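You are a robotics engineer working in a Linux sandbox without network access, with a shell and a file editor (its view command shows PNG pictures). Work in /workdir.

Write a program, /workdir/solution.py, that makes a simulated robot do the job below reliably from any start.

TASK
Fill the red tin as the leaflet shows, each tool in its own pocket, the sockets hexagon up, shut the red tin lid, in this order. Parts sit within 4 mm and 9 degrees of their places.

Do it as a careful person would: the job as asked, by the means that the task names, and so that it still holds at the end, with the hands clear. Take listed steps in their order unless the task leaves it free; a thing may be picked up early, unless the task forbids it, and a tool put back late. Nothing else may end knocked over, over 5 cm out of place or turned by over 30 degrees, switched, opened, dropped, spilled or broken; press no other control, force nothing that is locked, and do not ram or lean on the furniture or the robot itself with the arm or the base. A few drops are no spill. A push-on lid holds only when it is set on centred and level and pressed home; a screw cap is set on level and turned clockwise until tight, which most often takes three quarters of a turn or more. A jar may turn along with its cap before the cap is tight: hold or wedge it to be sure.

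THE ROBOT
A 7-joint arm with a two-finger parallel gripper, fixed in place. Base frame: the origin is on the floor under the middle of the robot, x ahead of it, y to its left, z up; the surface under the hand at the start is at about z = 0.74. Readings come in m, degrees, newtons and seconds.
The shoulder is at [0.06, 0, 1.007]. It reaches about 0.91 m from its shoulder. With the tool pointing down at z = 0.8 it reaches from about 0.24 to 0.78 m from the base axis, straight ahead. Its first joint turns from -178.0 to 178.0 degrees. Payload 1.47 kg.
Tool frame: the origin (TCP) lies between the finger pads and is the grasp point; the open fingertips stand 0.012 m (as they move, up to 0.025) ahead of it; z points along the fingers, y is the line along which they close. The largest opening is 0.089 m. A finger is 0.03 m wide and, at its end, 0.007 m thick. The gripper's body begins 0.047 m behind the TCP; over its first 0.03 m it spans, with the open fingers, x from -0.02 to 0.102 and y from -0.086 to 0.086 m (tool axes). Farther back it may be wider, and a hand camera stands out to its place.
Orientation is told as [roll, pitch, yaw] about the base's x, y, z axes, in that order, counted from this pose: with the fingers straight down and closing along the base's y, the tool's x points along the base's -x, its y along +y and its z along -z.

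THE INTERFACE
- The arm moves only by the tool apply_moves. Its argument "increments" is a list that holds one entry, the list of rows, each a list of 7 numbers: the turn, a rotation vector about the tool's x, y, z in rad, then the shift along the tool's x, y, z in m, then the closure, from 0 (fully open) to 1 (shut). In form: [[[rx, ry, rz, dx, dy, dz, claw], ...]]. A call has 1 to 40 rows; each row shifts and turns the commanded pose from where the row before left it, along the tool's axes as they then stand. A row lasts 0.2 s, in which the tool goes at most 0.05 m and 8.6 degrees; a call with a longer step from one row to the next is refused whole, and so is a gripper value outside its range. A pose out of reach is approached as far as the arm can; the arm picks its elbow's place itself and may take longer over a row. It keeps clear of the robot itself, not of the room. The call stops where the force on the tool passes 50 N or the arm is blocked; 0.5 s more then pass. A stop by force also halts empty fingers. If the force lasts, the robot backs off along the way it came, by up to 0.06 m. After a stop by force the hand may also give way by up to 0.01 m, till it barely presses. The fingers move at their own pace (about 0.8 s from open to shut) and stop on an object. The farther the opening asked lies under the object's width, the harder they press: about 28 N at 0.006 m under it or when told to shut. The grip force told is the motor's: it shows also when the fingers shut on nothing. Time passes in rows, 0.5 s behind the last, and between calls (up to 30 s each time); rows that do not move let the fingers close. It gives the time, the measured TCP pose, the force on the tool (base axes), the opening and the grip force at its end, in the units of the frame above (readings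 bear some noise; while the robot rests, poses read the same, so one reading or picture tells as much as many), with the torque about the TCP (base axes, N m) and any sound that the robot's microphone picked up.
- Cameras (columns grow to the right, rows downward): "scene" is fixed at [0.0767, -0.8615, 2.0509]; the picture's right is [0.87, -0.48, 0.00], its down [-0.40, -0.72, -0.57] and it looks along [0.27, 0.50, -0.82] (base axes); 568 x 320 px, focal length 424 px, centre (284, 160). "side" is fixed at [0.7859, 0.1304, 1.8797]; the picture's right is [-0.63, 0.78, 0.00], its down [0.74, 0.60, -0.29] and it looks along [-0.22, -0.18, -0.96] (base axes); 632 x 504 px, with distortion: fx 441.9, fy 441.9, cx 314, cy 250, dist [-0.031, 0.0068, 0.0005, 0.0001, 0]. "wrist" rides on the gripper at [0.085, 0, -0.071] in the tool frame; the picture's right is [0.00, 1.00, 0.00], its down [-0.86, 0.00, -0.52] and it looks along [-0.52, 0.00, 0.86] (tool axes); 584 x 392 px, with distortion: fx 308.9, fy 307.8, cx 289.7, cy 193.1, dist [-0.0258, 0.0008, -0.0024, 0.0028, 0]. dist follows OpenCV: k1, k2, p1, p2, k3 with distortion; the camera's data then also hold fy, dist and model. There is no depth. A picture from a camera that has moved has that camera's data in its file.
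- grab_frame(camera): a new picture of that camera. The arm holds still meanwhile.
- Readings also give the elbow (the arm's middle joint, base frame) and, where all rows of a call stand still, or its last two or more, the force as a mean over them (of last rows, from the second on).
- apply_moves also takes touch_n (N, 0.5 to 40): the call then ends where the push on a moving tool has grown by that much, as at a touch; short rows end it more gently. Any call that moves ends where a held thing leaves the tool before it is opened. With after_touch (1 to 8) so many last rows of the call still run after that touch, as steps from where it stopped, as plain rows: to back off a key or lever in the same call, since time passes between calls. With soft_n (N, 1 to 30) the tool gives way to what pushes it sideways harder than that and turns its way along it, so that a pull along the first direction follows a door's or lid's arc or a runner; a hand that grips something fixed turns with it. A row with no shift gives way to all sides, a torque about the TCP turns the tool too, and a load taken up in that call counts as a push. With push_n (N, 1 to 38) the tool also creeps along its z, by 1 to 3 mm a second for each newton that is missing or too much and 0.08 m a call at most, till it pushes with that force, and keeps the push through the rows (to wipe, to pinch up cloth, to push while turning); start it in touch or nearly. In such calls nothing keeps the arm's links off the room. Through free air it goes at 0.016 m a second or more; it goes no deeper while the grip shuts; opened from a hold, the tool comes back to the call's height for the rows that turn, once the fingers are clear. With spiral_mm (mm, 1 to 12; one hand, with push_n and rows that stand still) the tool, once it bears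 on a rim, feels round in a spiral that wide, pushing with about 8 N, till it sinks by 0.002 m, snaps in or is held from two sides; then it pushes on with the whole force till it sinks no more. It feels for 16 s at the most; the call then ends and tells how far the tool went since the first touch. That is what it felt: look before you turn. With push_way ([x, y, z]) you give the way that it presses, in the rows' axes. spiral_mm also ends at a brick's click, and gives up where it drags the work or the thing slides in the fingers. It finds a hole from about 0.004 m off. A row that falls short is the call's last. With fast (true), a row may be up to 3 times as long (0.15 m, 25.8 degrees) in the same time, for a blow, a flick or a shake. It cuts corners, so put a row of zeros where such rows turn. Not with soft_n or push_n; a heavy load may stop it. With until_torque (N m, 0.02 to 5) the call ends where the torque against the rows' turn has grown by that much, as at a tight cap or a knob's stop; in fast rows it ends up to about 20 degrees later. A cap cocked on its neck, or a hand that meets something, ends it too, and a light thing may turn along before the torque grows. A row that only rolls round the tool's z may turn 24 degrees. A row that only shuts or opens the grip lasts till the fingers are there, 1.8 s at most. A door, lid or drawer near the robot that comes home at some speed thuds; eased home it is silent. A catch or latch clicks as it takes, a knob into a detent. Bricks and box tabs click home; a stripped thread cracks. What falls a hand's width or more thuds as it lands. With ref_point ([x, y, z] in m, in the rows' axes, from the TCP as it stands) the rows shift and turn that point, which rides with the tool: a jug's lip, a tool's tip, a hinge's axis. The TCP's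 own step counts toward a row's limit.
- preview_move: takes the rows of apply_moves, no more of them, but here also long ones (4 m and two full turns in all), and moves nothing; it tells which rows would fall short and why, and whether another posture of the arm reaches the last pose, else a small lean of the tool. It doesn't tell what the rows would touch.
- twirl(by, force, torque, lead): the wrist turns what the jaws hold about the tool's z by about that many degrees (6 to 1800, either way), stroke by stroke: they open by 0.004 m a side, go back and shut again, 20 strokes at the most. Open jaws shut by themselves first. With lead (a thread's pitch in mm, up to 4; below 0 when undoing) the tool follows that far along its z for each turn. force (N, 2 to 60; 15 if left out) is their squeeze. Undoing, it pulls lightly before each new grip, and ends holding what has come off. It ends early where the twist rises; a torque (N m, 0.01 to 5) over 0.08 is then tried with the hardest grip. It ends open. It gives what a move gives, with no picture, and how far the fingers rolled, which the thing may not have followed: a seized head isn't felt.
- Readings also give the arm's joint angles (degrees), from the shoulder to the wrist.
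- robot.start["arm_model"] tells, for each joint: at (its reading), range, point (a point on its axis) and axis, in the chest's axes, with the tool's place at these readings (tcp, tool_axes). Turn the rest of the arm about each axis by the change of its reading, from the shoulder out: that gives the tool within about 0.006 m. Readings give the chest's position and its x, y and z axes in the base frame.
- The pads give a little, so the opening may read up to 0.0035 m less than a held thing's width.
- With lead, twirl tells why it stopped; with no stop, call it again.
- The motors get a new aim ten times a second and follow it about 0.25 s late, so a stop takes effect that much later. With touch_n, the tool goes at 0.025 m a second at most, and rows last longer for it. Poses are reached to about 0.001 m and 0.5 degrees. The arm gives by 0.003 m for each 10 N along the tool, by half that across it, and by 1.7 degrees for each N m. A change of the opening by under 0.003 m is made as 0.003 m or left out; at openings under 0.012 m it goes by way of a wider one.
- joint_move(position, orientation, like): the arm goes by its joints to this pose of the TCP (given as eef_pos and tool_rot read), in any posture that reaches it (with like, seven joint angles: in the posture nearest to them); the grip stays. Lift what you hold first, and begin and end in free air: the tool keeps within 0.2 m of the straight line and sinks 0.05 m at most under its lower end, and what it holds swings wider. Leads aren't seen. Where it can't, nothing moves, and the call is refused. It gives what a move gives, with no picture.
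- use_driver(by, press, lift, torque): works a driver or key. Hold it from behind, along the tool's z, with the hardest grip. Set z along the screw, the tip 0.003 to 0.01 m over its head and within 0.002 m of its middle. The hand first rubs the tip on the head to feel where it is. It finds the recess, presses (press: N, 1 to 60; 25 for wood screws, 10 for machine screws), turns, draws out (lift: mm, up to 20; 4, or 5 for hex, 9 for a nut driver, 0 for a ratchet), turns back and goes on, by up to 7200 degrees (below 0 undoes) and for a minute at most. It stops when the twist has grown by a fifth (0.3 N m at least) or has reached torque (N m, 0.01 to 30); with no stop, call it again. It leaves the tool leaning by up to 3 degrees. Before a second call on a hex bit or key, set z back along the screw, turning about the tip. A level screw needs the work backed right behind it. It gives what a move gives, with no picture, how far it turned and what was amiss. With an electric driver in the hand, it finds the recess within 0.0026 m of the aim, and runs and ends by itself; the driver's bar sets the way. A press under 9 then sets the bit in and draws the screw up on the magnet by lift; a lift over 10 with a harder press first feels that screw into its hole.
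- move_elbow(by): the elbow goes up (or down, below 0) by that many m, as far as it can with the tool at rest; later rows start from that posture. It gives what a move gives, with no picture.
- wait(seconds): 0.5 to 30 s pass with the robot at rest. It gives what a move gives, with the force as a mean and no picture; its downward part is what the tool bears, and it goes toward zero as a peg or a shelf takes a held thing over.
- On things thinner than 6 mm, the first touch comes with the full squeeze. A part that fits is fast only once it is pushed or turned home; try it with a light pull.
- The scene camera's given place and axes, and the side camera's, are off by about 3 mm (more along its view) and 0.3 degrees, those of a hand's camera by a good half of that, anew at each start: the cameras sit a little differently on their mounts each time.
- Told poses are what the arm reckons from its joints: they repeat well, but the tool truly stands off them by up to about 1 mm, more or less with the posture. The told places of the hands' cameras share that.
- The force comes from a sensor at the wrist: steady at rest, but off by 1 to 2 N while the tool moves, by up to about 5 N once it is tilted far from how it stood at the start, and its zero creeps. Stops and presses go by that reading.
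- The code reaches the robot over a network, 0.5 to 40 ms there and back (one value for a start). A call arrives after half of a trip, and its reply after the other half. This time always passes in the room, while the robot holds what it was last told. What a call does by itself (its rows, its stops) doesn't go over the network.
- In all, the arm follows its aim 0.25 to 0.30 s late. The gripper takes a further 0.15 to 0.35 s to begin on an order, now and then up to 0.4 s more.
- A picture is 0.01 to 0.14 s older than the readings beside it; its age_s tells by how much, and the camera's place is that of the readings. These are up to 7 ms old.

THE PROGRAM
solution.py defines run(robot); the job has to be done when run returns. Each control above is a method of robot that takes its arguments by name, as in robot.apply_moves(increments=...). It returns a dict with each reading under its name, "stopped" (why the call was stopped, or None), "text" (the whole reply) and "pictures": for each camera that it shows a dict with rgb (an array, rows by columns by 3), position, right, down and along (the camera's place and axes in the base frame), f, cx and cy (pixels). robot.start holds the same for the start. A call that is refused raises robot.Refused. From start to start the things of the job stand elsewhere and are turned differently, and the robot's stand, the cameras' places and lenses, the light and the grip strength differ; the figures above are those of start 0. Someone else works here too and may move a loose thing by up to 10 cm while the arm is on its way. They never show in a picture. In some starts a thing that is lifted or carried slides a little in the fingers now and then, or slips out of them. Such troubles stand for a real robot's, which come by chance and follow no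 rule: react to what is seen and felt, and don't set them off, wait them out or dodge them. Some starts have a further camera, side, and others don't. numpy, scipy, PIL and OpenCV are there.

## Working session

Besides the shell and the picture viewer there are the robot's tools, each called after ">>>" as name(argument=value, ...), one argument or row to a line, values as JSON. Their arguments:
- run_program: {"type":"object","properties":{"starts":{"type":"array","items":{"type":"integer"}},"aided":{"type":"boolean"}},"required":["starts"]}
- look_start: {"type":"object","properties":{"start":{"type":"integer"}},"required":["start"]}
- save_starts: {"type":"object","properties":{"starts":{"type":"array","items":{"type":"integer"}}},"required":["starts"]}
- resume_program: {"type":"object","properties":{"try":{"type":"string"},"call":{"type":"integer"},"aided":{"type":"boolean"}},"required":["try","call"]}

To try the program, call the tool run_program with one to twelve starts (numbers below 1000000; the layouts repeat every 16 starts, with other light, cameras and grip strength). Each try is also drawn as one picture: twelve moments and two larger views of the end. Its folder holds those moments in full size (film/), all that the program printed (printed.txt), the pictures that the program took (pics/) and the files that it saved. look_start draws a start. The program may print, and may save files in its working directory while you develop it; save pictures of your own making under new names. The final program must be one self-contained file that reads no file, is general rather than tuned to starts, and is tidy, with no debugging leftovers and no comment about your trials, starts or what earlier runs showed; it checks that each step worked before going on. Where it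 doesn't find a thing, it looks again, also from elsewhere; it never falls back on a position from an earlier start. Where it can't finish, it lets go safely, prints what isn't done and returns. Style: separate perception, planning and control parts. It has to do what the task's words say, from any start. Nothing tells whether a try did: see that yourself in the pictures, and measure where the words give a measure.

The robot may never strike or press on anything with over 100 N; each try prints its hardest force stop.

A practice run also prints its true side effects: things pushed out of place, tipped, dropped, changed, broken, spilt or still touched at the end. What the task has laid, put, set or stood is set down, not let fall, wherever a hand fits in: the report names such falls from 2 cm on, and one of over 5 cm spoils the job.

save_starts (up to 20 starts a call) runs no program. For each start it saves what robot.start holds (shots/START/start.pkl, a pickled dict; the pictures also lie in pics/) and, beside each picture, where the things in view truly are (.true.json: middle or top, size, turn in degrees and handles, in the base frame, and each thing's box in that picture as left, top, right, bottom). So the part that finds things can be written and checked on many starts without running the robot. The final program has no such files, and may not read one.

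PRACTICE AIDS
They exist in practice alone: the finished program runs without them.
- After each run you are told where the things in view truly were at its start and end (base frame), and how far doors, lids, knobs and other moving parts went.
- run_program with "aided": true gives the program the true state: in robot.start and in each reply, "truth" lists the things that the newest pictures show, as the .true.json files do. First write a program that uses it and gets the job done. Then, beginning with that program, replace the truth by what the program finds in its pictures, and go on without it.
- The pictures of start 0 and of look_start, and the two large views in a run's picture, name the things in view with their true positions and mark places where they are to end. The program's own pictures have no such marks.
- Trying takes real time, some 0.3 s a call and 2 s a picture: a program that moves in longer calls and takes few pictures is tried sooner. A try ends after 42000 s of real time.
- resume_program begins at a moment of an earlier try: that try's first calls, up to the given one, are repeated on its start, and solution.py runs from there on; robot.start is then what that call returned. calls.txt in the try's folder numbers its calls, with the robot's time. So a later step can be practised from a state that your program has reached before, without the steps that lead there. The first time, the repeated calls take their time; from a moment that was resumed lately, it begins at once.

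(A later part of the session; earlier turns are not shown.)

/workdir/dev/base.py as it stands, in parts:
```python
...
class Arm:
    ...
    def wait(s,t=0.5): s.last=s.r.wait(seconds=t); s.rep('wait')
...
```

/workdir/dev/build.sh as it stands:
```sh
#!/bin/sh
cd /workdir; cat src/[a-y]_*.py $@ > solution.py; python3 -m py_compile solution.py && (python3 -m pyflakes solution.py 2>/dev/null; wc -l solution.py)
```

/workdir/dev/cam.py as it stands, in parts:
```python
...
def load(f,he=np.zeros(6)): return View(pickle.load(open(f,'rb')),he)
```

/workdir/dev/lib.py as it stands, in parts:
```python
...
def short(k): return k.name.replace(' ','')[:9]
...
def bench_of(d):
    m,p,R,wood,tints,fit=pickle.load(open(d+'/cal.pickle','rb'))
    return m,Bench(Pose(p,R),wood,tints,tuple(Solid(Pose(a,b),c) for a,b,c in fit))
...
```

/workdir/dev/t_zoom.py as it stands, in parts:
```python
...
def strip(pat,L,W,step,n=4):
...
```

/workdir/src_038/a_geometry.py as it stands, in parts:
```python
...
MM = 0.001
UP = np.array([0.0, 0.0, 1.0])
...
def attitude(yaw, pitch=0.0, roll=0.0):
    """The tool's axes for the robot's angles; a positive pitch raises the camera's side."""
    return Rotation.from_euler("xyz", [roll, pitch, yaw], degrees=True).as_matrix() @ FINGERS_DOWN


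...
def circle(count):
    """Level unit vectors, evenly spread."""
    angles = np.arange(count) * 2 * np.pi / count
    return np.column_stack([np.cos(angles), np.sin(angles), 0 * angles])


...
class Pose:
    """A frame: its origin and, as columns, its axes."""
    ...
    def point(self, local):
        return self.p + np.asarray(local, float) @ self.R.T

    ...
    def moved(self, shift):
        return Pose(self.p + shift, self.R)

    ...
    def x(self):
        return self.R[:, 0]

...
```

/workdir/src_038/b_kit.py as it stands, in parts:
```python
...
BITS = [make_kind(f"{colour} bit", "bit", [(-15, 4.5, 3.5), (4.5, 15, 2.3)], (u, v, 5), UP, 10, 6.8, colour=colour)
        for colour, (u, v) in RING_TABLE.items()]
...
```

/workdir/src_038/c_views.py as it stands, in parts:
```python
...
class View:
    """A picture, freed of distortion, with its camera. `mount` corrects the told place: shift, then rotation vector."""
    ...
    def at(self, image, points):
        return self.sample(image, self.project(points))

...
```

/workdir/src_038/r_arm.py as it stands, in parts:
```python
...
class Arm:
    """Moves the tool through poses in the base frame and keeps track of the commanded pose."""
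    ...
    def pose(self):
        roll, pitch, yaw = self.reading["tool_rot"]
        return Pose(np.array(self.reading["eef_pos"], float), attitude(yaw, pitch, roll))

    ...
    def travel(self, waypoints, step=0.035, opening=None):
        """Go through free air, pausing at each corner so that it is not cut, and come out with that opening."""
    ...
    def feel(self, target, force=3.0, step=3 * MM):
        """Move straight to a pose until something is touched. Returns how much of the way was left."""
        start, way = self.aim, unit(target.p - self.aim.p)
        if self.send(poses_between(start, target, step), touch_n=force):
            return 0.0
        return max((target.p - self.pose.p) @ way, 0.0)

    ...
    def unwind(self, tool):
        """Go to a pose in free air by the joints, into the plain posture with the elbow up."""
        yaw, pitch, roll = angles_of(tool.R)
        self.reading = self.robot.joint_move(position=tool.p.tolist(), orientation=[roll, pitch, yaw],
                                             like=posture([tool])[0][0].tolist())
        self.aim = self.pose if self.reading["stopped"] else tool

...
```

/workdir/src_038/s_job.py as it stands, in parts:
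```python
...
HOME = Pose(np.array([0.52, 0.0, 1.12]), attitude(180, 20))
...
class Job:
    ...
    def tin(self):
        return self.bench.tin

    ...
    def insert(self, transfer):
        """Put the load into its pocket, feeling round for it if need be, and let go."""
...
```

```bash
cd /workdir && python3 - <<'E'
import glob,json,numpy as np
fs=sorted(glob.glob('/workdir/runs/038_start190/pics/*_wrist.json'),key=lambda s:int(s.split('/')[-1].split('_')[0]))
calls=[l.split() for l in open('/workdir/runs/038_start190/calls.txt')]
G=[(int(c[0]),float(c[1])) for c in calls if c[3]=='grab_frame']
print(len(G),len(fs))
out=[]
for f,g in zip(fs[1:],G):
    j=json.load(open(f)); n=int(f.split('/')[-1].split('_')[0])
    p=np.array(j['position']); a=np.array(j['along']); t=p+a*(0.76-p[2])/a[2]
    if (n>=985 or n in(414,419,461,473,530,532,538,775,793,797,806)) and p[2]<1.0: out.append('%d/c%d(%.0f,%.0f,h%.0f)'%(n,g[0],t[0]*100,t[1]*100,(p[2]-.76)*100))
print(' '.join(out))
E
cat dev/scen_back.py | head -60; cat src/r_arm.py
```

```text
408 409
414/c369(69,15,h14) 419/c374(57,-29,h13) 461/c414(57,-27,h17) 473/c426(57,-30,h13) 530/c481(54,-33,h17) 532/c483(55,-31,h17) 538/c489(40,-34,h14) 775/c718(57,2,h14) 793/c735(59,8,h16) 797/c739(60,7,h13) 989/c927(61,11,h16) 992/c930(57,4,h16) 994/c932(61,8,h16) 998/c936(62,7,h13) 1011/c948(57,7,h15) 1013/c950(53,0,h16) 1015/c952(57,4,h16) 1019/c956(59,3,h13) 1031/c968(61,11,h16) 1034/c971(57,4,h16) 1036/c973(61,8,h16) 1040/c977(62,7,h13) 1052/c989(58,19,h16) 1054/c991(53,8,h16) 1056/c993(57,12,h16) 1060/c997(58,11,h13) 1073/c1009(61,11,h16) 1076/c1012(57,4,h16) 1079/c1015(61,8,h16) 1083/c1019(63,7,h13) 1095/c1031(57,7,h16) 1097/c1033(53,0,h16) 1100/c1036(57,4,h16) 1104/c1040(58,3,h13) 1116/c1052(61,11,h16) 1119/c1055(57,4,h16) 1122/c1058(61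,8,h16) 1127/c1062(62,7,h13) 1139/c1074(57,7,h16) 1141/c1076(53,-0,h16) 1143/c1078(57,4,h16) 1147/c1082(59,3,h13) 1159/c1094(61,11,h16) 1162/c1097(57,4,h16) 1164/c1099(61,8,h16) 1168/c1103(62,7,h13) 1180/c1115(57,7,h16) 1182/c1117(53,0,h16) 1185/c1120(57,4,h16) 1190/c1124(59,3,h13) 1202/c1136(58,-33,h18) 1207/c1141(53,-38,h18) 1211/c1145(58,-39,h18) 1213/c1147(59,-38,h18) 1217/c1151(57,-38,h13) 1222/c1156(57,-13,h12) 1234/c1168(57,-13,h19) 1236/c1170(61,-7,h19) 1238/c1172(57,-38,h18) 1243/c1177(52,-43,h18) 1246/c1180(57,-44,h18) 1249/c1183(57,-44,h18) 1254/c1187(56,-43,h13) 1259/c1192(53,-12,h12) 1267/c1200(50,-14,h19) 1269/c1202(52,-12,h19) 1271/c1204(54,-49,h18) 1273/c1206(58,-45,h18) 1275/c1208(57,-47,h18) 1277/c1210(51,-46,h18) 1282/c1215(58,-48,h13) 1287/c1220(50,-14,h12) 1295/c1228(50,-11,h19) 1297/c1230(51,-8,h19) 1299/c1232(47,-54,h14) 1301/c1234(48,-55,h14) 1303/c1236(49,-54,h14) 1305/c1238(48,-53,h14) 1309/c1242(48,-55,h11) 1315/c1247(50,-26,h14) 1324/c1256(47,-28,h16) 1326/c1258(49,-26,h16) 1328/c1260(51,-29,h21) 1330/c1262(53,-26,h21) 1332/c1264(54,-33,h17) 1335/c1267(55,-31,h17) 1337/c1269(51,-13,h21) 1339/c1271(53,-10,h21) 1372/c1304(53,-29,h15) 1374/c1306(62,-33,h15) 1376/c1308(57,-29,h15) 1379/c1311(57,-29,h15) 1381/c1313(64,8,h16) 1383/c1315(62,3,h16) 1385/c1317(61,8,h16) 1390/c1321(62,7,h13) 1402/c1333(58,18,h16) 1405/c1336(53,8,h16) 1407/c1338(57,12,h16) 1411/c1342(58,11,h13) 1423/c1354(61,11,h16) 1426/c1357(57,4,h16) 1428/c1359(61,8,h16) 1432/c1363(62,7,h13) 1444/c1375(57,7,h16) 1446/c1377(53,0,h16) 1449/c1380(57,4,h16) 1453/c1384(58,3,h13) 1465/c1396(61,11,h16) 1468/c1399(57,4,h16) 1472/c1402(61,8,h16) 1476/c1406(63,7,h13) 1488/c1418(58,18,h16) 1490/c1420(53,8,h16) 1493/c1423(57,12,h16) 1497/c1427(59,11,h13) 1509/c1439(61,11,h16) 1512/c1442(57,4,h16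) 1515/c1445(61,8,h16) 1519/c1449(63,7,h13) 1531/c1461(58,8,h16) 1533/c1463(53,0,h16) 1536/c1466(57,4,h16) 1540/c1470(58,3,h13) 1552/c1482(53,11,h16) 1556/c1485(54,3,h16) 1560/c1489(53,4,h16) 1565/c1494(54,7,h13) 1577/c1506(58,18,h16) 1579/c1508(53,8,h16) 1581/c1510(57,12,h16) 1585/c1514(59,11,h13) 1597/c1526(61,11,h16) 1599/c1528(57,4,h16) 1601/c1530(61,8,h16) 1605/c1534(63,7,h13) 1617/c1546(57,7,h16) 1619/c1548(53,0,h16) 1621/c1550(57,4,h16) 1625/c1554(59,3,h13) 1638/c1566(61,12,h16) 1640/c1568(57,4,h16) 1643/c1571(61,8,h15) 1647/c1575(63,7,h13) 1659/c1587(58,18,h16) 1661/c1589(53,8,h16) 1664/c1592(57,12,h16) 1668/c1596(59,11,h13) 1680/c1608(61,11,h16) 1683/c1611(57,4,h15) 1686/c1614(61,8,h15) 1690/c1618(63,7,h13) 1702/c1630(57,7,h16) 1704/c1632(53,0,h16) 1706/c1634(57,4,h16) 1710/c1638(59,3,h13) 1722/c1650(61,11,h16) 1725/c1653(57,4,h16) 1728/c1655(61,8,h16) 1732/c1659(63,7,h13) 1744/c1671(58,19,h16) 1746/c1673(53,8,h15) 1749/c1676(57,12,h16) 1753/c1680(58,11,h13) 1765/c1692(53,11,h16) 1768/c1695(54,3,h16) 1772/c1699(53,4,h16) 1777/c1704(54,7,h13) 1789/c1716(50,19,h16) 1792/c1719(50,7,h16) 1795/c1722(49,8,h16) 1800/c1727(51,11,h13) 1815/c1741(53,11,h16) 1819/c1745(54,3,h16) 1822/c1748(53,4,h16) 1827/c1753(54,7,h13) 1839/c1765(58,19,h16) 1841/c1767(53,8,h16) 1843/c1769(57,12,h16) 1847/c1773(59,11,h13) 1859/c1785(62,11,h16) 1861/c1787(57,4,h16) 1863/c1789(61,8,h16) 1867/c1793(63,7,h13) 1879/c1805(57,7,h16) 1881/c1807(53,-0,h16) 1883/c1809(57,4,h16) 1887/c1813(59,3,h13) 1900/c1825(55,-25,h21) 1902/c1827(56,-21,h21) 1905/c1830(57,-30,h17) 1907/c1832(61,-25,h17) 1909/c1834(55,-9,h21) 1911/c1836(56,-5,h21)

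# ---- development: put sockets behind the open lid on purpose, then let the job fetch them
PIC_LIMIT=330
SCEN={0:[(172,100,0),(166,146.5,0)],1:[(168,146.5,0),(195,100,1)],2:[(165,125,0),(175,80,1)],3:[(185,130,0),(200,80,0)]}
def fill(s):
    s.survey(); s.take_stock(SOCKETS[0])
    which=int(s.tin.p[0]>0.58)+2*int(s.tin.p[1]>-0.15)
    turn_lid(s,LID_UPRIGHT)
    for u,v,flat in SCEN[which][::-1]:
        t=None
        for sighting in sorted([x for x in s.loose if x.part.kind.family=='socket' and not x.part.fallen and not behind_lid(s.tin,x.part)],key=lambda x:np.linalg.norm(s.tin.local(x.part.pose.p)[:2]-(.17,.15))):
          for fl in ([1,0] if flat else [0]):
            part=sighting.part; k=part.kind
            goals=[Pose.along(s.tin.point((u*MM,v*MM,BOARD_W+(k.radius if fl else k.half_length))),ax) for ax in ([s.tin.y,-s.tin.y,s.tin.x,-s.tin.x] if fl else [UP])]
            holds=corner_holds(k) if fl else end_holds(k,7*MM,(0,10,20,30,40),(0,-7*MM))
            t=t or find_transfer(s.scene(sighting),HOME,(),PICK_ROOM,0,part,holds,goals,65)
          if t: break
        say('SCENARIO',k.name,u,v,t and t.goal.x)
        if t: s.carry_out(sighting,t)
    turn_lid(s,LID_OPEN); s.loose=[x for x in s.loose if not behind_lid(s.tin,x.part)]
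    say('SCENARIO set')
    for kind in SOCKETS*2:
        if kind not in s.seated: s.put_away(kind)
    say('SCENARIO seated',len(s.seated))
    s.seated=set(LEAFLET_ORDER) if len(s.seated)==9 else s.seated
Job.fill=fill
_after(None,'turn_lid',lambda r,j,g:'%s %s'%(g,r))
# ======================================================================================
# Control: the arm
# ======================================================================================

class Setback(Exception):
    """A step did not work; the job looks again and goes on from what it finds."""


class Arm:
    """Moves the tool through poses in the base frame and keeps track of the commanded pose."""

    def __init__(self, robot):
        self.robot, self.reading = robot, robot.start
        self.aim, self.claw = self.pose, 1 - self.opening / FULL_OPENING
        self.mount = np.zeros(6)
        self.clicks = 0

    @property
    def pose(self):
        roll, pitch, yaw = self.reading["tool_rot"]
        return Pose(np.array(self.reading["eef_pos"], float), attitude(yaw, pitch, roll))

    @property
    def opening(self):
        return self.reading["gripper_width"]

    def look(self):
        return View(self.robot.grab_frame(camera="wrist")["pictures"]["wrist"], self.opening, self.mount)

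    def send(self, poses, **options):
        """Run through the poses, one a row. False if the robot stopped on the way."""
        rows, last = [], self.aim
        for pose in poses:
            step, last = last.inverse() @ pose, pose
            rows.append([*Rotation.from_matrix(step.R).as_rotvec().tolist(), *step.p.tolist(), float(self.claw)])
        for first in range(0, len(rows), 40):
            self.reading = self.robot.apply_moves(increments=[rows[first:first + 40]], **options)
            self.clicks += "click" in str(self.reading.get("heard"))
            if self.reading["stopped"]:
                self.aim = self.pose
                return False
        off = last.inverse() @ self.pose
        if np.linalg.norm(off.p) > 3 * MM or Rotation.from_matrix(off.R).magnitude() > np.radians(1.2):
            self.aim = self.pose
        elif np.linalg.norm(last.p - self.aim.p) > 2 * MM:
            self.aim = last.moved((self.pose.p - last.p) / 2)
        else:
            self.aim = last
        return np.linalg.norm(off.p) < 6 * MM

    def travel(self, waypoints, step=0.035, opening=None):
        """Go through free air, pausing at each corner so that it is not cut, and come out with that opening."""
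        poses, last = [], self.aim
        if opening is not None and abs(opening - self.opening) > 2 * MM:
            self.travel(waypoints[:1], step)
            self.set_opening(opening)
            waypoints, last = waypoints[1:], self.aim
        for point in waypoints:
            leg = poses_between(last, point, step)
            if np.linalg.norm(point.p - last.p) > 0.2 * MM or not np.allclose(point.R, last.R, atol=1e-3):
                poses += leg + [point]
            last = point
        arrived = self.send(poses + [last])
        if not arrived and not self.reading["stopped"] and np.linalg.norm(self.aim.p - last.p) < 15 * MM:
            arrived = self.send([last, last])       # it has only drifted over a long way
        if not arrived:
            raise Setback(f"the arm fell short of its way ({self.reading['stopped'] or 'out of reach'})")

    def shift(self, by, step=0.012):
        self.travel([self.aim.moved(by)], step)

    def feel(self, target, force=3.0, step=3 * MM):
        """Move straight to a pose until something is touched. Returns how much of the way was left."""
        start, way = self.aim, unit(target.p - self.aim.p)
        if self.send(poses_between(start, target, step), touch_n=force):
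            return 0.0
        return max((target.p - self.pose.p) @ way, 0.0)

    def set_opening(self, opening):
        self.claw = float(np.clip(1 - opening / FULL_OPENING, 0, 1))
        self.send([self.aim])

    def unwind(self, tool):
        """Go to a pose in free air by the joints, into the plain posture with the elbow up."""
        yaw, pitch, roll = angles_of(tool.R)
        self.reading = self.robot.joint_move(position=tool.p.tolist(), orientation=[roll, pitch, yaw],
                                             like=posture([tool])[0][0].tolist())
        self.aim = self.pose if self.reading["stopped"] else tool

    @property
    def swivel(self):
        """How far the elbow has swung aside."""
        return abs(self.reading["joint angles"][2])

    def raise_elbow(self):
        self.reading = self.robot.move_elbow(by=0.2)
        self.aim = self.pose
```

```bash
cd /workdir && cat > solution.py <<'E'
import numpy as np
def run(robot):
    s=robot.start
    d=robot.grab_frame(camera='wrist')
    w=robot.wait(seconds=0.5)
    print(w['eef_pos'],w['tool_rot'],w['gripper_width'],w['grip_force'])
    for t in d['truth']:
        if 'bit' in t['name']: print({k:t[k] for k in ('name','centre','yaw','tilt')})
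E
sed -n 366,416p runs/038_start190/calls.txt | awk '{printf "%s:%s%s ",$1,$2,($4=="grab_frame"?"G":"")}'; cat src/d_evidence.py; sed -n 1,101p src/e_parts.py
```

```text
366:733.2 367:735.0 368:740.6 369:740.6G 370:743.2 371:744.6 372:746.2 373:750.6 374:750.6G 375:751.8 376:753.3 377:754.5 378:755.9 379:757.1 380:758.6 381:759.8 382:761.2 383:762.4 384:763.9 385:765.1 386:766.6 387:767.8 388:769.2 389:770.4 390:771.9 391:773.1 392:774.6 393:775.8 394:777.3 395:778.5 396:779.9 397:781.1 398:782.5 399:783.7 400:785.2 401:786.4 402:787.9 403:789.1 404:790.5 405:791.6 406:793.3 407:794.7 408:796.7 409:798.3 410:799.3 411:800.1 412:801.9 413:804.3 414:804.3G 415:805.5 416:809.4 # ======================================================================================
# Perception: what in a picture is a tool
# ======================================================================================

BRIGHT, ANY, WOODEN, KNOWN = range(4)
WORK_AREA = np.array([(-0.31, 0.23), (-0.55, 0.55)])      # u and v limits of the search for loose things


@dataclass(frozen=True, eq=False)
class Bench:
    """The setting: the tin, the tone of the wood, the tones of the foam and its rings, the fittings, and the lid's angle."""
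    tin: Pose
    wood: np.ndarray = None
    tints: dict = None
    fittings: tuple = ()
    lid: float = LID_OPEN

    @property
    def racks(self):
        return list(filter(is_rack, self.fittings))

    def floor(self, points, foam=0.0, rack=RACK_HEIGHT):
        """The height of whatever carries a thing at these points."""
        level = self.tin.p[2] + floor_level(self.tin.local(points), foam)
        for solid in self.racks:
            level = level + rack * np.all(np.abs(solid.frame.local(points))[..., :2] < solid.half[:2] - 2 * MM, axis=-1)
        return level

    def stands(self, kind, where):
        """A socket or bit standing there on each level within reach of its foot; a bit in the rack stands in its hole."""
        foot = where + np.vstack([np.zeros(3), 9 * MM * circle(8)])
        rack = RACK_HEIGHT - RACK_HOLE * (kind.family == "bit")
        levels = np.unique([self.floor(foot, foam, rack) for foam in (0.0, -kind.sink)])
        return [Part(kind, Pose.along(np.r_[where[:2], level + kind.half_length], UP)) for level in levels]


def ground_points(view, tin, w):
    """Where each pixel's ray meets a level of the tin's frame, as u and v."""
    rays = view.rays
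    reach = (tin.p[2] + w - view.camera.p[2]) / np.minimum(rays[..., 2:], -1e-3)
    return tin.local(view.camera.p + rays * reach)[..., :2]


def surfaces(view, tin, lid_angle=LID_OPEN):
    """Masks of the pixels that would show the table, the board, the foam and the lid's groove if nothing lay there."""
    clear, lid, inner = view.free > 0.5, lid_frame(tin, lid_angle), TIN_HALF[1] - 5 * MM
    mouth = Solid.between(lid, (-GROOVE_WIDTH, -inner, 0), (-5 * MM, inner, 0.1 * MM))
    groove = clear & view.shows(mouth) & (lid.local(view.camera.p)[2] < 0) & (lid_angle == LID_OPEN)
    for solid in (lid_solid(tin, lid_angle), leaflet_solid(tin, LEAFLET_FROM_V)):
        clear &= ~view.shows(solid.grown(4 * MM))
    beside_tin = clear & ~view.shows(tin_solid(tin).grown(2 * MM))
    table = np.all(np.abs(ground_points(view, tin, TABLE_W) - WORK_AREA.mean(1)) < np.ptp(WORK_AREA, axis=1) / 2 + 0.015, -1)
    board = np.all(np.abs(ground_points(view, tin, BOARD_W) - BOARD_MIDDLE) < BOARD_HALF - 2.5 * MM, axis=-1)
    foam = np.all([np.abs(ground_points(view, tin, w)) < TIN_HALF - 5 * MM for w in (0, RIM_W)], axis=(0, -1))
    return table & beside_tin & ~view.shows(board_solid(tin).grown(2 * MM)), board & beside_tin, foam & clear, groove


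def wood_tone(views, tin):
    """The usual tone of the wood in this light."""
    return np.median(np.concatenate([view.tone[::3, ::3][surfaces(view, tin)[0][::3, ::3]] for view in views]), axis=0)


def foam_tints(views, tin):
    """The tones of the coloured rings, and of the holes in them, in this light."""
    def tint(points):
        seen = [view.at(view.tone, points)[view.at(view.free, points) > 0.5] for view in views]
        return np.median(np.concatenate(seen), axis=0)

    tints = {colour: tint(tin.point(mark + 6 * MM * circle(16))) for colour, mark in zip(RING_TABLE, RING_MARKS)}
    return {**tints, "hole": tint(tin.point(RING_MARKS))}


def backdrop(tone, bare, size):
    """The tone of the bare ground, carried on smoothly under whatever covers it."""
    small = cv2.resize(tone, None, fx=0.25, fy=0.25, interpolation=cv2.INTER_AREA)
    bare = cv2.resize(bare.astype(np.float32), None, fx=0.25, fy=0.25, interpolation=cv2.INTER_AREA) > 0.9
    guess = np.median(small[bare] if bare.any() else small.reshape(-1, 3), axis=0)
    for spread, tolerance in ((4 * size, 3), (2 * size, 3), (size, 2), (size / 2, 2)):
        unlike = np.linalg.norm((small - guess) / (0.25, 0.08, 0.06), axis=-1) / tolerance
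        weight = (bare / (1 + unlike ** 4)).astype(np.float32)
        total = cv2.GaussianBlur(small * weight[..., None], (0, 0), spread / 4)
        guess = (total + 0.03 * guess) / (cv2.GaussianBlur(weight, (0, 0), spread / 4)[..., None] + 0.03)
    return cv2.resize(guess.astype(np.float32), tone.shape[1::-1])


def soft(x):
    """0 well below one, 1 well above it."""
    x = np.maximum(x, 0) ** 4
    return x / (1 + x)


def disc(radius):
    return cv2.getStructuringElement(cv2.MORPH_ELLIPSE, (2 * int(radius) + 1,) * 2)


class Evidence:
    """Per pixel of a view: does it stand out brightly, stand out at all, show a wooden fitting, and does it count?"""

    def __init__(self, view, bench, known=()):
        self.view, tin = view, bench.tin
        tone, per_metre = view.tone, view.focal[0] / (view.camera.p[2] - tin.p[2] - BOARD_W)
        slope = np.hypot(*np.gradient(cv2.GaussianBlur(tone[..., 0], (0, 0), 0.8)))
        warmer, greener = np.moveaxis(tone - bench.wood, -1, 0)[1:]
        like_wood = 1 - soft(np.hypot(warmer / np.where(warmer < 0, 0.18, 0.34), greener / 0.13))
        self.maps = np.zeros(tone.shape[:2] + (4,), np.float32)
        table, board, foam, groove = surfaces(view, tin, bench.lid)
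        for mask, scales in ((table, (0.3, 0.2, 0.13)), (board, (0.2, 0.11, 0.1)),
                             (foam, (0.45, 0.25, 0.15)), (groove, (0.9, 0.6, 0.3))):
            if mask.sum() < 400:
                continue
            busy = (slope > 2.5 * np.median(slope[mask]) + 0.015) & ndimage.binary_erosion(mask, iterations=2)
            busy = cv2.morphologyEx(busy.astype(np.uint8), cv2.MORPH_CLOSE, disc(0.006 * per_metre))
            wooden = like_wood * (mask is board)
            bare = mask & (busy == 0) & (wooden < 0.5)
            ground = backdrop(tone, bare, 0.01 * per_metre)
            dark = soft((ground[..., 0] - tone[..., 0]) / 0.55) * (mask is not groove)
            off, to_lit = (tone - ground) / scales, (np.median(tone[bare if bare.any() else mask], axis=0) - ground) / scales
            off -= to_lit * np.clip(dot(off, to_lit) / (dot(to_lit, to_lit) + 1e-6), 0, 1)[..., None]     # a shadow's edge
            off[..., 0] = np.maximum(off[..., 0], 0)
            bright = soft(np.linalg.norm(off, axis=-1)).astype(np.float32) * cv2.dilate(busy, disc(2))
            bright = cv2.morphologyEx(bright * (1 - wooden) * mask, cv2.MORPH_CLOSE, disc(0.0015 * per_metre))
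            filled = cv2.morphologyEx(np.maximum(bright, dark * (1 - wooden) * mask), cv2.MORPH_CLOSE, disc(0.004 * per_metre))
            layers = [bright, filled * (1 - wooden), wooden, np.ones_like(dark)]
            self.maps[mask] = np.dstack(layers)[mask]
        for rack in bench.racks:
            self.mark_rack(rack, tone, per_metre)
        self.maps = cv2.GaussianBlur(self.maps, (0, 0), 1.3)
        self.maps *= np.clip((-unit(view.rays)[..., 2:] - 0.55) / 0.25, 0, 1).astype(np.float32)      # flat sights tell little
        self.erase([tin.point(mark + 10 * MM * circle(8)) for mark in MARKS])
        self.discount(known)

    def mark_rack(self, rack, tone, per_metre):
        """On the rack's plain top any change of tone stands out, but for its black, empty holes."""
        wooden = cv2.morphologyEx((self.maps[..., WOODEN] > 0.5).astype(np.uint8), cv2.MORPH_CLOSE, disc(0.008 * per_metre))
        top = self.view.shows(Solid(rack.frame.moved(UP * rack.half[2]), np.r_[rack.half[:2] - 2 * MM, 0.1 * MM]))
        top &= cv2.erode(wooden, disc(0.0015 * per_metre + 1)) > 0
        if top.sum() > 200:
            off = tone - backdrop(tone, top, 0.02 * per_metre)
            unlike = soft(np.linalg.norm(off / (0.22, 0.14, 0.09), axis=-1))
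            hole = soft(-off[..., 0] / 0.85) * (1 - soft(np.hypot(off[..., 1] / 0.75, off[..., 2] / 0.2)))
            self.maps[top, :WOODEN] = (unlike * (1 - hole))[top, None]

    def erase(self, bodies):
        """Let the pixels that show these convex bodies count for nothing."""
        kept = np.ones(self.maps.shape[:2], np.float32)
        for corners in bodies:
            if self.view.camera.local(corners)[:, 2].min() > 0.02:
                self.view.cover(kept, corners)
        self.maps *= kept[..., None]

    def discount(self, parts):
        """Keep only what these parts leave unexplained."""
        self.erase([solid.grown(1.5 * MM).corners() for part in parts for solid in part_solids(part)])

    def sees(self, point):
        x, y = self.view.project(point)
        height, width = self.maps.shape[:2]
        return -40 < x < width + 40 and -40 < y < height + 40


def mean_evidence(evidences, points):
    """The layers at points in space, averaged over the views that show them; the last layer counts those views."""
    total = sum(evidence.view.at(evidence.maps, points) for evidence in evidences)
    total[..., :KNOWN] /= np.maximum(total[..., KNOWN:], 1)
    return total


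def find_fittings(evidences, tin):
    """Boxes around the wooden rack, rests and stops on the board."""
    step, low = 1 * MM, BOARD_MIDDLE - BOARD_HALF
    grid = plane_grid(tin, *np.column_stack([low, BOARD_MIDDLE + BOARD_HALF]), step, BOARD_W + 10 * MM)
    wooden = (mean_evidence(evidences, grid)[..., WOODEN] > 0.6).astype(np.uint8)
    wooden = cv2.morphologyEx(cv2.morphologyEx(wooden, cv2.MORPH_OPEN, disc(1)), cv2.MORPH_CLOSE, disc(3))
    fittings = []
    for outline in cv2.findContours(wooden, cv2.RETR_EXTERNAL, cv2.CHAIN_APPROX_NONE)[0]:
        middle, size, angle = cv2.minAreaRect(np.ascontiguousarray(outline[..., ::-1]))
        if cv2.contourArea(outline) > 20:
            height = RACK_HEIGHT if max(size) * step > RACK_LENGTH else REST_HEIGHT
            frame = tin @ Pose(np.r_[low + np.array(middle) * step, BOARD_W + height / 2], turn(UP, angle))
            fittings.append(Solid(frame, np.r_[(np.array(size) + 1) * step, height] / 2))
    return tuple(fittings)


# ======================================================================================
# Perception: finding and measuring the tools
# ======================================================================================

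EVEN_ODDS = 0.42        # evidence above this speaks for a tool, below it against
STAND_INS = [SOCKETS[0], SOCKETS[1], SOCKETS[3], SOCKETS[7], BITS[0]]


@cache
def skin(kind, standing):
    """Patches of a tool's surface in its own frame: place, normal, area, evidence layer, and whether it mirrors."""
    patches = []

    def add_disc(centre, frame, radius, layer, mirror):
        for share, count in ((0.28, 5), (0.66, 10), (0.89, 14)):
            for way in circle(count) @ frame.T:
                patches.append([*(centre + share * radius * way), *frame[:, 2], np.pi * radius ** 2 / 29, layer, mirror])

    for index, (start, end, radius) in enumerate(kind.body):
        painted = kind.family == "bit" and index == 0
        start += kind.sink if painted and standing else 0
        count = int(np.ceil((end - start) / (4 * MM if kind.half_length > 0.05 else 2.5 * MM)))
        for along, (y, z, _) in product(start + (np.arange(count) + 0.5) / count * (end - start), circle(20)):
            area = (end - start) / count * 2 * np.pi * radius / 20
            patches.append([along, radius * y, radius * z, 0, y, z, area, BRIGHT, not painted])
    if kind.head:
        place, radius, half = kind.head
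        add_disc(np.array([place, 0, half]), np.eye(3), radius - 1.5 * MM, ANY, False)
    elif standing:
        add_disc(np.array([kind.half_length, 0, 0]), turn((0, 1, 0), 90), kind.body[-1, 2], ANY, False)
    patches = np.array(patches, float)
    return patches[:, :3], patches[:, 3:6], patches[:, 6] / MM ** 2, patches[:, 7].astype(int), patches[:, 8] > 0


def telling_patches(part, eye):
    """The patches that stand out when seen from a point: their places, apparent areas in mm2, and layers.

    Chrome stands out only where it mirrors the open; elsewhere it takes on the look of the ground.
    """
    places, normals, areas, layers, mirror = skin(part.kind, abs(part.pose.x[2]) > 0.6)
    sight = unit(part.pose.local(eye) - places)
    facing = dot(sight, normals)
    upward = (2 * facing[:, None] * normals - sight) @ (part.sky @ part.pose.R)
    areas = areas * np.maximum(facing, 0) * np.where(mirror, np.clip(0.5 + 1.5 * upward, 0, 1), 1)
    telling = areas >= 0.03 * areas.max()
    return places[telling], areas[telling], layers[telling]


def support(evidences, part, changes):
    """For small changes of a part's pose (shift, yaw, pitch): the area that stands out, and the area in sight."""
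    turns = Rotation.from_rotvec(np.outer(changes[:, 3], UP) + np.outer(changes[:, 4], part.pose.y)).as_matrix()
    middle, (outstanding, in_sight) = changed(part, changes.mean(axis=0)), np.zeros((2, len(changes)))
    for evidence in evidences:
        places, areas, layers = telling_patches(middle, evidence.view.camera.p)
        points = part.pose.p + changes[:, None, :3] + (places @ part.pose.R.T) @ turns.transpose(0, 2, 1)
        found = evidence.view.at(evidence.maps, points)
        outstanding += np.where(layers == ANY, found[..., ANY], found[..., BRIGHT]) @ areas
        in_sight += found[..., KNOWN] @ areas
    return outstanding, in_sight


def unrest(part, changes, bench):
    """For small changes of a lying part's pose: a penalty for reaching into the ground, and a slight one for height."""
    along = np.concatenate([np.linspace(start, end, 5) for start, end, _ in part.kind.body])
    axes = part.pose.x + np.cross(np.outer(changes[:, 3], UP) + np.outer(changes[:, 4], part.pose.y), part.pose.x)
    places = part.pose.p + changes[:, None, :3] + along[:, None] * axes[:, None]
    sunk = (bench.floor(places, foam=TROUGH_W) + np.repeat(part.kind.body[:, 2], 5) - places[..., 2]).max(axis=1) / MM
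    return 0.03 * np.maximum(sunk - 0.3, 0) ** 2 + 0.002 * changes[:, 2] / MM


def changed(part, change):
    rotation = Rotation.from_rotvec(change[3] * UP + change[4] * part.pose.y).as_matrix()
    return replace(part, pose=Pose.along(part.pose.p + change[:3], rotation @ part.pose.x))


@dataclass(frozen=True, eq=False)
class Match:
    """How well the pictures bear out a part."""
    part: Part
    score: float        # mm2 that speak for it less those against, over all views
    quality: float      # the share of it that stands out
    views: float        # how many whole views of it that amounts to

    @staticmethod
    def of(evidences, part):
        (outstanding,), (in_sight,) = support(evidences, part, np.zeros((1, 5)))
        whole = telling_patches(part, part.pose.p + UP)[1].sum()
        return Match(part, outstanding - EVEN_ODDS * in_sight, outstanding / max(in_sight, 1), in_sight / max(whole, 1))


def climb(rate, spread, rounds=10):
    """The change that a function of many changes rates highest, by a narrowing random search around none."""
    chance, best = np.random.default_rng(0), np.zeros(len(spread))
    for _ in range(rounds):
        steps = chance.normal(size=(8 * np.count_nonzero(spread), len(spread))) * spread
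        steps = np.vstack([steps, -steps])
        good = steps[np.argsort(-rate(best + steps))[:len(steps) // 5]]
        best, spread = best + good.mean(axis=0), 0.4 * spread + 0.6 * np.sqrt(np.mean(good ** 2, axis=0))
    return best
```

>>> resume_program(
  try="038_start190",
  call=375,
  aided=true,
)

```text
start 190: the program ran to its end; ended at 753 s after 2 calls; force stops 0; side effects: tin bit yellow is still touched; picture: runs/040_start190/film.png
truly, at the start (base frame, m): twenty-two millimetre chrome socket middle [0.65, 0.076, 0.767], turned 156.0 degrees; nineteen millimetre chrome socket middle [0.423, -0.025, 0.755], turned 73.0 degrees; seventeen millimetre chrome socket middle [0.459, 0.05, 0.767], turned 26.0 degrees; fifteen millimetre chrome socket middle [0.745, 0.045, 0.767], turned -85.0 degrees; fourteen millimetre chrome socket middle [0.49, 0.22, 0.755], turned -165.0 degrees; thirteen millimetre chrome socket middle [0.417, -0.071, 0.755], turned -41.0 degrees; twelve millimetre chrome socket middle [0.745, 0.114, 0.767], turned -98.0 degrees; eleven millimetre chrome socket middle [0.596, 0.037, 0.767], turned -58.0 degrees; ten millimetre chrome socket middle [0.441, 0.214, 0.755], turned 124.0 degrees; red cross bit middle [0.692, 0.033, 0.769], turned -90.0 degrees; yellow hex bit middle [0.692, 0.153, 0.769], turned -90.0 degrees; green star bit middle [0.692, 0.063, 0.769], turned -90.0 degrees; blue flat bit middle [0.692, 0.003, 0.769], turned -90.0 degrees; orange square bit middle [0.692, 0.093, 0.769], turned -90.0 degrees; white triangle bit middle [0.692, 0.123, 0.769], turned -90.0 degrees; large knurled ratchet middle [0.581, -0.382, 0.771], turned 0.0 degrees
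truly, at the end (base frame, m): twenty-two millimetre chrome socket middle [0.614, -0.062, 0.772], turned -174.0 degrees; nineteen millimetre chrome socket middle [0.613, -0.099, 0.772], turned 74.0 degrees; fifteen millimetre chrome socket middle [0.613, -0.167, 0.772], turned -85.0 degrees; fourteen millimetre chrome socket middle [0.613, -0.198, 0.772], turned -137.0 degrees; thirteen millimetre chrome socket middle [0.613, -0.226, 0.772], turned -41.0 degrees; twelve millimetre chrome socket middle [0.613, -0.254, 0.772], turned -98.0 degrees; eleven millimetre chrome socket middle [0.613, -0.282, 0.772], turned -59.0 degrees; ten millimetre chrome socket middle [0.613, -0.308, 0.772], turned 109.0 degrees; red cross bit middle [0.571, -0.259, 0.774], turned -90.0 degrees; yellow hex bit middle [0.572, -0.284, 0.789], turned -91.0 degrees; large knurled ratchet middle [0.581, -0.382, 0.771], turned 0.0 degrees; small knurled ratchet middle [0.569, -0.434, 0.772], turned 0.0 degrees; long chrome extension middle [0.567, -0.476, 0.765], turned 0.0 degrees; short chrome extension middle [0.484, -0.541, 0.758], turned 88.0 degrees; red tin lid middle [0.703, -0.182, 0.822], turned to 130.0 degrees (shut 0.0, open 130.0); red tin middle [0.555, -0.182, 0.762], turned -90.0 degrees
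truly, parts that move: red tin lid turns from 0 (shut) to 130 (open) degrees: 130 at the start, 130 to 130 on the way, 130 at the end
[0.571, -0.2831, 0.8139] [0.4, 0.0, 90.2] 0.0072 22.6
{'name': 'red cross bit', 'centre': [0.571, -0.259, 0.774], 'yaw': -90.0, 'tilt': 0}
{'name': 'yellow hex bit', 'centre': [0.572, -0.284, 0.789], 'yaw': -91.0, 'tilt': 4}
```

>>> resume_program(
  try="038_start190",
  call=380,
  aided=true,
)

```text
start 190: the program ran to its end; ended at 760 s after 2 calls; force stops 0; side effects: tin bit yellow is still touched; picture: runs/041_start190/film.png
truly, at the start (base frame, m): twenty-two millimetre chrome socket middle [0.65, 0.076, 0.767], turned 156.0 degrees; nineteen millimetre chrome socket middle [0.423, -0.025, 0.755], turned 73.0 degrees; seventeen millimetre chrome socket middle [0.459, 0.05, 0.767], turned 26.0 degrees; fifteen millimetre chrome socket middle [0.745, 0.045, 0.767], turned -85.0 degrees; fourteen millimetre chrome socket middle [0.49, 0.22, 0.755], turned -165.0 degrees; thirteen millimetre chrome socket middle [0.417, -0.071, 0.755], turned -41.0 degrees; twelve millimetre chrome socket middle [0.745, 0.114, 0.767], turned -98.0 degrees; eleven millimetre chrome socket middle [0.596, 0.037, 0.767], turned -58.0 degrees; ten millimetre chrome socket middle [0.441, 0.214, 0.755], turned 124.0 degrees; red cross bit middle [0.692, 0.033, 0.769], turned -90.0 degrees; yellow hex bit middle [0.692, 0.153, 0.769], turned -90.0 degrees; green star bit middle [0.692, 0.063, 0.769], turned -90.0 degrees; blue flat bit middle [0.692, 0.003, 0.769], turned -90.0 degrees; orange square bit middle [0.692, 0.093, 0.769], turned -90.0 degrees; white triangle bit middle [0.692, 0.123, 0.769], turned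 -90.0 degrees; large knurled ratchet middle [0.581, -0.382, 0.771], turned 0.0 degrees
truly, at the end (base frame, m): twenty-two millimetre chrome socket middle [0.614, -0.062, 0.772], turned -174.0 degrees; nineteen millimetre chrome socket middle [0.613, -0.099, 0.772], turned 74.0 degrees; seventeen millimetre chrome socket middle [0.613, -0.135, 0.772], turned 26.0 degrees; fifteen millimetre chrome socket middle [0.613, -0.167, 0.772], turned -85.0 degrees; fourteen millimetre chrome socket middle [0.613, -0.198, 0.772], turned -137.0 degrees; thirteen millimetre chrome socket middle [0.613, -0.226, 0.772], turned -41.0 degrees; twelve millimetre chrome socket middle [0.613, -0.254, 0.772], turned -98.0 degrees; eleven millimetre chrome socket middle [0.613, -0.282, 0.772], turned -59.0 degrees; ten millimetre chrome socket middle [0.613, -0.308, 0.772], turned 109.0 degrees; red cross bit middle [0.571, -0.259, 0.774], turned -90.0 degrees; yellow hex bit middle [0.571, -0.284, 0.784], turned -92.0 degrees; large knurled ratchet middle [0.581, -0.382, 0.771], turned 0.0 degrees; small knurled ratchet middle [0.569, -0.434, 0.772], turned 0.0 degrees; long chrome extension middle [0.567, -0.476, 0.765], turned 0.0 degrees; short chrome extension middle [0.484, -0.541, 0.758], turned 88.0 degrees; red tin lid middle [0.703, -0.182, 0.822], turned to 130.0 degrees (shut 0.0, open 130.0)
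truly, parts that move: red tin lid turns from 0 (shut) to 130 (open) degrees: 130 at the start, 130 to 130 on the way, 130 at the end
[0.5705, -0.2836, 0.8083] [-0.2, -0.1, 89.7] 0.0072 22.6
{'name': 'red cross bit', 'centre': [0.571, -0.259, 0.774], 'yaw': -90.0, 'tilt': 0}
{'name': 'yellow hex bit', 'centre': [0.571, -0.284, 0.784], 'yaw': -92.0, 'tilt': 10}
```

>>> resume_program(
  try="038_start190",
  call=402,
  aided=true,
)

```text
start 190: the program ran to its end; ended at 789 s after 2 calls; force stops 0; side effects: tin bit yellow is still touched; picture: runs/042_start190/film.png
truly, at the start (base frame, m): twenty-two millimetre chrome socket middle [0.65, 0.076, 0.767], turned 156.0 degrees; nineteen millimetre chrome socket middle [0.423, -0.025, 0.755], turned 73.0 degrees; seventeen millimetre chrome socket middle [0.459, 0.05, 0.767], turned 26.0 degrees; fifteen millimetre chrome socket middle [0.745, 0.045, 0.767], turned -85.0 degrees; fourteen millimetre chrome socket middle [0.49, 0.22, 0.755], turned -165.0 degrees; thirteen millimetre chrome socket middle [0.417, -0.071, 0.755], turned -41.0 degrees; twelve millimetre chrome socket middle [0.745, 0.114, 0.767], turned -98.0 degrees; eleven millimetre chrome socket middle [0.596, 0.037, 0.767], turned -58.0 degrees; ten millimetre chrome socket middle [0.441, 0.214, 0.755], turned 124.0 degrees; red cross bit middle [0.692, 0.033, 0.769], turned -90.0 degrees; yellow hex bit middle [0.692, 0.153, 0.769], turned -90.0 degrees; green star bit middle [0.692, 0.063, 0.769], turned -90.0 degrees; blue flat bit middle [0.692, 0.003, 0.769], turned -90.0 degrees; orange square bit middle [0.692, 0.093, 0.769], turned -90.0 degrees; white triangle bit middle [0.692, 0.123, 0.769],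 turned -90.0 degrees; large knurled ratchet middle [0.581, -0.382, 0.771], turned 0.0 degrees
truly, at the end (base frame, m): twenty-two millimetre chrome socket middle [0.614, -0.062, 0.772], turned -174.0 degrees; nineteen millimetre chrome socket middle [0.613, -0.099, 0.772], turned 74.0 degrees; seventeen millimetre chrome socket middle [0.613, -0.135, 0.772], turned 26.0 degrees; fifteen millimetre chrome socket middle [0.613, -0.167, 0.772], turned -85.0 degrees; thirteen millimetre chrome socket middle [0.613, -0.226, 0.772], turned -41.0 degrees; twelve millimetre chrome socket middle [0.613, -0.254, 0.772], turned -98.0 degrees; eleven millimetre chrome socket middle [0.613, -0.282, 0.772], turned -59.0 degrees; ten millimetre chrome socket middle [0.613, -0.308, 0.772], turned 109.0 degrees; red cross bit middle [0.571, -0.259, 0.774], turned -90.0 degrees; yellow hex bit middle [0.573, -0.284, 0.784], turned -91.0 degrees; large knurled ratchet middle [0.581, -0.382, 0.771], turned 0.0 degrees; small knurled ratchet middle [0.569, -0.434, 0.772], turned 0.0 degrees; long chrome extension middle [0.567, -0.476, 0.765], turned 0.0 degrees; short chrome extension middle [0.484, -0.541, 0.758], turned 88.0 degrees; red tin lid middle [0.703, -0.182, 0.822], turned to 130.0 degrees (shut 0.0, open 130.0); red tin middle [0.555, -0.182, 0.762], turned -90.0 degrees
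truly, parts that move: red tin lid turns from 0 (shut) to 130 (open) degrees: 130 at the start, 130 to 130 on the way, 130 at the end
[0.5723, -0.2836, 0.8078] [-0.1, 0.4, 89.8] 0.0072 22.6
{'name': 'red cross bit', 'centre': [0.571, -0.259, 0.774], 'yaw': -90.0, 'tilt': 0}
{'name': 'yellow hex bit', 'centre': [0.573, -0.284, 0.784], 'yaw': -91.0, 'tilt': 18}
```

```bash
cd /workdir && python3 - <<'E'
import glob,re,collections
H=collections.defaultdict(collections.Counter)
for f in sorted(glob.glob('runs/0[23]*/log.txt')):
    if f<'runs/024': continue
    cur=None
    for l in open(f):
        if l.startswith('## plan_step'):
            w=l.split(); cur=None
            if w[2]=='SEAT': cur='bit' if ' bit ' in l[:40] else 'socket' if 'socket' in l[:40] else ' '.join(w[3:5]); n=0; sh=[]
        elif cur and l.startswith('## lower'): n+=1; sh.append(l.split()[3])
        elif cur and (l.startswith('## in_its_seat') or 'SETBACK' in l):
            if n: H[cur][(n,'ok' if 'in_its_seat check' in l else 'BAD')]+=1
            if cur=='bit' and n>3: print(f[5:17],sh,l[:70].strip())
            cur=None
for k,v in H.items(): print(k,sorted(v.items()))
E
```

```text
028_start146 ['9.5', '9.3', '8.1', '9.3', '4.4'] ## in_its_seat checkseat blue bit [-16. -78.   5.] ax [0.0, 0.0, 1.0]
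029_start154 ['8.5', '9.1', '8.0', '-0.7'] ## in_its_seat checkseat green bit [  16. -126.    5.] ax [0.0, 0.0, 1
029_start157 ['9.6', '9.6', '9.4', '-0.4'] ## in_its_seat checkseat green bit [  16. -126.    5.] ax [0.0, 0.0, 1
031_start161 ['9.2', '9.1', '9.2', '-0.7'] ## in_its_seat checkseat white bit [ -16. -126.    5.] ax [0.0, 0.0, 1
031_start165 ['8.8', '9.0', '9.0', '-0.9'] ## in_its_seat checkseat white bit [ -16. -126.    5.] ax [0.0, 0.0, 1
036_start177 ['8.6', '8.8', '8.1', '8.2', '9.0', '-1.1'] ## in_its_seat checkseat white bit [ -16. -126.    5.] ax [0.0, 0.0, 1
socket [((1, 'BAD'), 1), ((1, 'ok'), 513), ((2, 'ok'), 65), ((3, 'ok'), 2), ((4, 'ok'), 2), ((5, 'ok'), 1), ((6, 'ok'), 1), ((7, 'ok'), 1), ((16, 'ok'), 1), ((22, 'BAD'), 4), ((23, 'BAD'), 1)]
bit [((1, 'ok'), 209), ((2, 'ok'), 116), ((3, 'ok'), 4), ((4, 'ok'), 4), ((5, 'ok'), 1), ((6, 'ok'), 1)]
large ratchet [((1, 'ok'), 39), ((2, 'ok'), 3), ((3, 'ok'), 4), ((4, 'ok'), 2), ((5, 'ok'), 3), ((6, 'ok'), 5), ((11, 'BAD'), 4), ((12, 'BAD'), 3)]
small ratchet [((1, 'ok'), 50), ((2, 'ok'), 4), ((4, 'ok'), 1)]
long extension [((1, 'ok'), 54), ((2, 'ok'), 1)]
short extension [((1, 'BAD'), 4), ((1, 'ok'), 54), ((8, 'BAD'), 1)]
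```

```bash
cd /workdir && cat > dev/bitq.py <<'E'
import sys,json; sys.path.insert(0,'/workdir/dev')
from lib import *
def across(views,tin,kind):
    points=tin.point(kind.seat.p*(1,1,0)+UP*kind.radius+12*MM*circle(48))
    out=[]
    for view in views:
        tone=view.at(view.tone,points); off=(tone-np.median(tone,axis=0))/(0.45,0.25,0.15)
        off[:,0]=np.maximum(off[:,0],0)
        out.append(np.linalg.norm(off,axis=1)*(view.at(view.free,points)>0.5))
    return ndimage.uniform_filter1d(np.min(out,axis=0),3,mode='wrap').max()
def pngview(f,m):
    j=json.load(open(f+'.json')); j['rgb']=cv2.imread(f+'.png')[...,::-1].copy(); return View(j,0.0888,m)
if __name__=='__main__':
  m,b=bench_of('runs/039_start190')
  for pair in ((461,464),(1328,1330),(1332,1335),(1900,1902),(1905,1907),(530,532)):
    vs=[pngview('runs/038_start190/pics/%03d_wrist'%n,m) for n in pair]
    print(pair,[round(across(vs,b.tin,k),2) for k in BITS])
  A,B=[],[]
  for d in sorted(glob.glob('runs/03[156]_*')):
    m,b=bench_of(d)
    ct=[view(f,m) for f in sorted(glob.glob(f'{d}/*_checktin.pkl'))[:2]]
    for k in BITS:
        fs=sorted(glob.glob(f'{d}/*_{short(k)}_checkseat.pkl'))[-2:]
        if len(fs)==2: A.append((across([view(f,m) for f in fs],b.tin,k),d[-3:],k.name))
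        if ct: B.append((across(ct,b.tin,k),d[-3:],k.name))
  for X in (A,B): print(len(X),np.median([x[0] for x in X]),[(round(x[0],2),*x[1:]) for x in sorted(X)[-6:]])
E
python3 dev/bitq.py
```

```text
(461, 464) [np.float64(0.17), np.float64(6.14), np.float64(6.16), np.float64(0.14), np.float64(0.15), np.float64(0.05)]
(1328, 1330) [np.float64(0.16), np.float64(1.93), np.float64(1.79), np.float64(0.1), np.float64(0.16), np.float64(0.06)]
(1332, 1335) [np.float64(0.14), np.float64(2.21), np.float64(1.91), np.float64(0.12), np.float64(0.11), np.float64(0.07)]
(1900, 1902) [np.float64(0.15), np.float64(2.57), np.float64(2.04), np.float64(0.1), np.float64(0.13), np.float64(0.38)]
(1905, 1907) [np.float64(0.12), np.float64(2.85), np.float64(2.59), np.float64(0.2), np.float64(0.14), np.float64(0.24)]
(530, 532) [np.float64(0.17), np.float64(2.41), np.float64(1.94), np.float64(0.08), np.float64(0.12), np.float64(0.06)]
144 0.1252676697555087 [(np.float64(0.25), '160', 'red bit'), (np.float64(0.28), '160', 'yellow bit'), (np.float64(0.3), '175', 'yellow bit'), (np.float64(0.3), '175', 'blue bit'), (np.float64(0.33), '175', 'red bit'), (np.float64(0.33), '175', 'orange bit')]
144 0.1763671324696597 [(np.float64(0.29), '163', 'blue bit'), (np.float64(0.3), '175', 'red bit'), (np.float64(0.34), '160', 'white bit'), (np.float64(0.36), '175', 'blue bit'), (np.float64(0.45), '160', 'blue bit'), (np.float64(0.47), '174', 'orange bit')]
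```

```bash
cd /workdir && cat > dev/scen_settle.py <<'E'

def run(robot):
    arm=Arm(robot); rng=np.random.default_rng(1); arm.unwind(HOME); E={}
    foot=np.array([0,0,0.038])
    def err(t): return (arm.pose.point(foot)-t.point(foot))[:2]*1e3
    for i in range(48):
        mode=i%3
        t=Pose(np.array([0.55+.03*rng.normal(),-0.2+.05*rng.normal(),0.90]),attitude(90 if rng.random()<.5 else 100))
        arm.travel([Pose(np.array([0.66,0.1,0.96]),t.R)])
        arm.travel([t.moved(UP*.08),t.moved(UP*.03)]); arm.travel([t],0.012); a=err(t)
        if mode==1: arm.aim=arm.pose; arm.travel([t])
        if mode==2: arm.aim=t.moved(arm.pose.point(foot)-t.point(foot)); arm.travel([t])
        b=err(t); t2=t.moved(-UP*4*MM); arm.feel(t2,3,2.5*MM); c=err(t2)
        E.setdefault(mode,[]).append([*a,*b,*c])
    np.set_printoptions(precision=2,suppress=True)
    for k,v in E.items(): print(k,'mean',np.mean(v,0),'rms',np.sqrt(np.mean(np.square(v),0)))
E
dev/build.sh dev/scen_settle.py
```

```text
2145 solution.py
```

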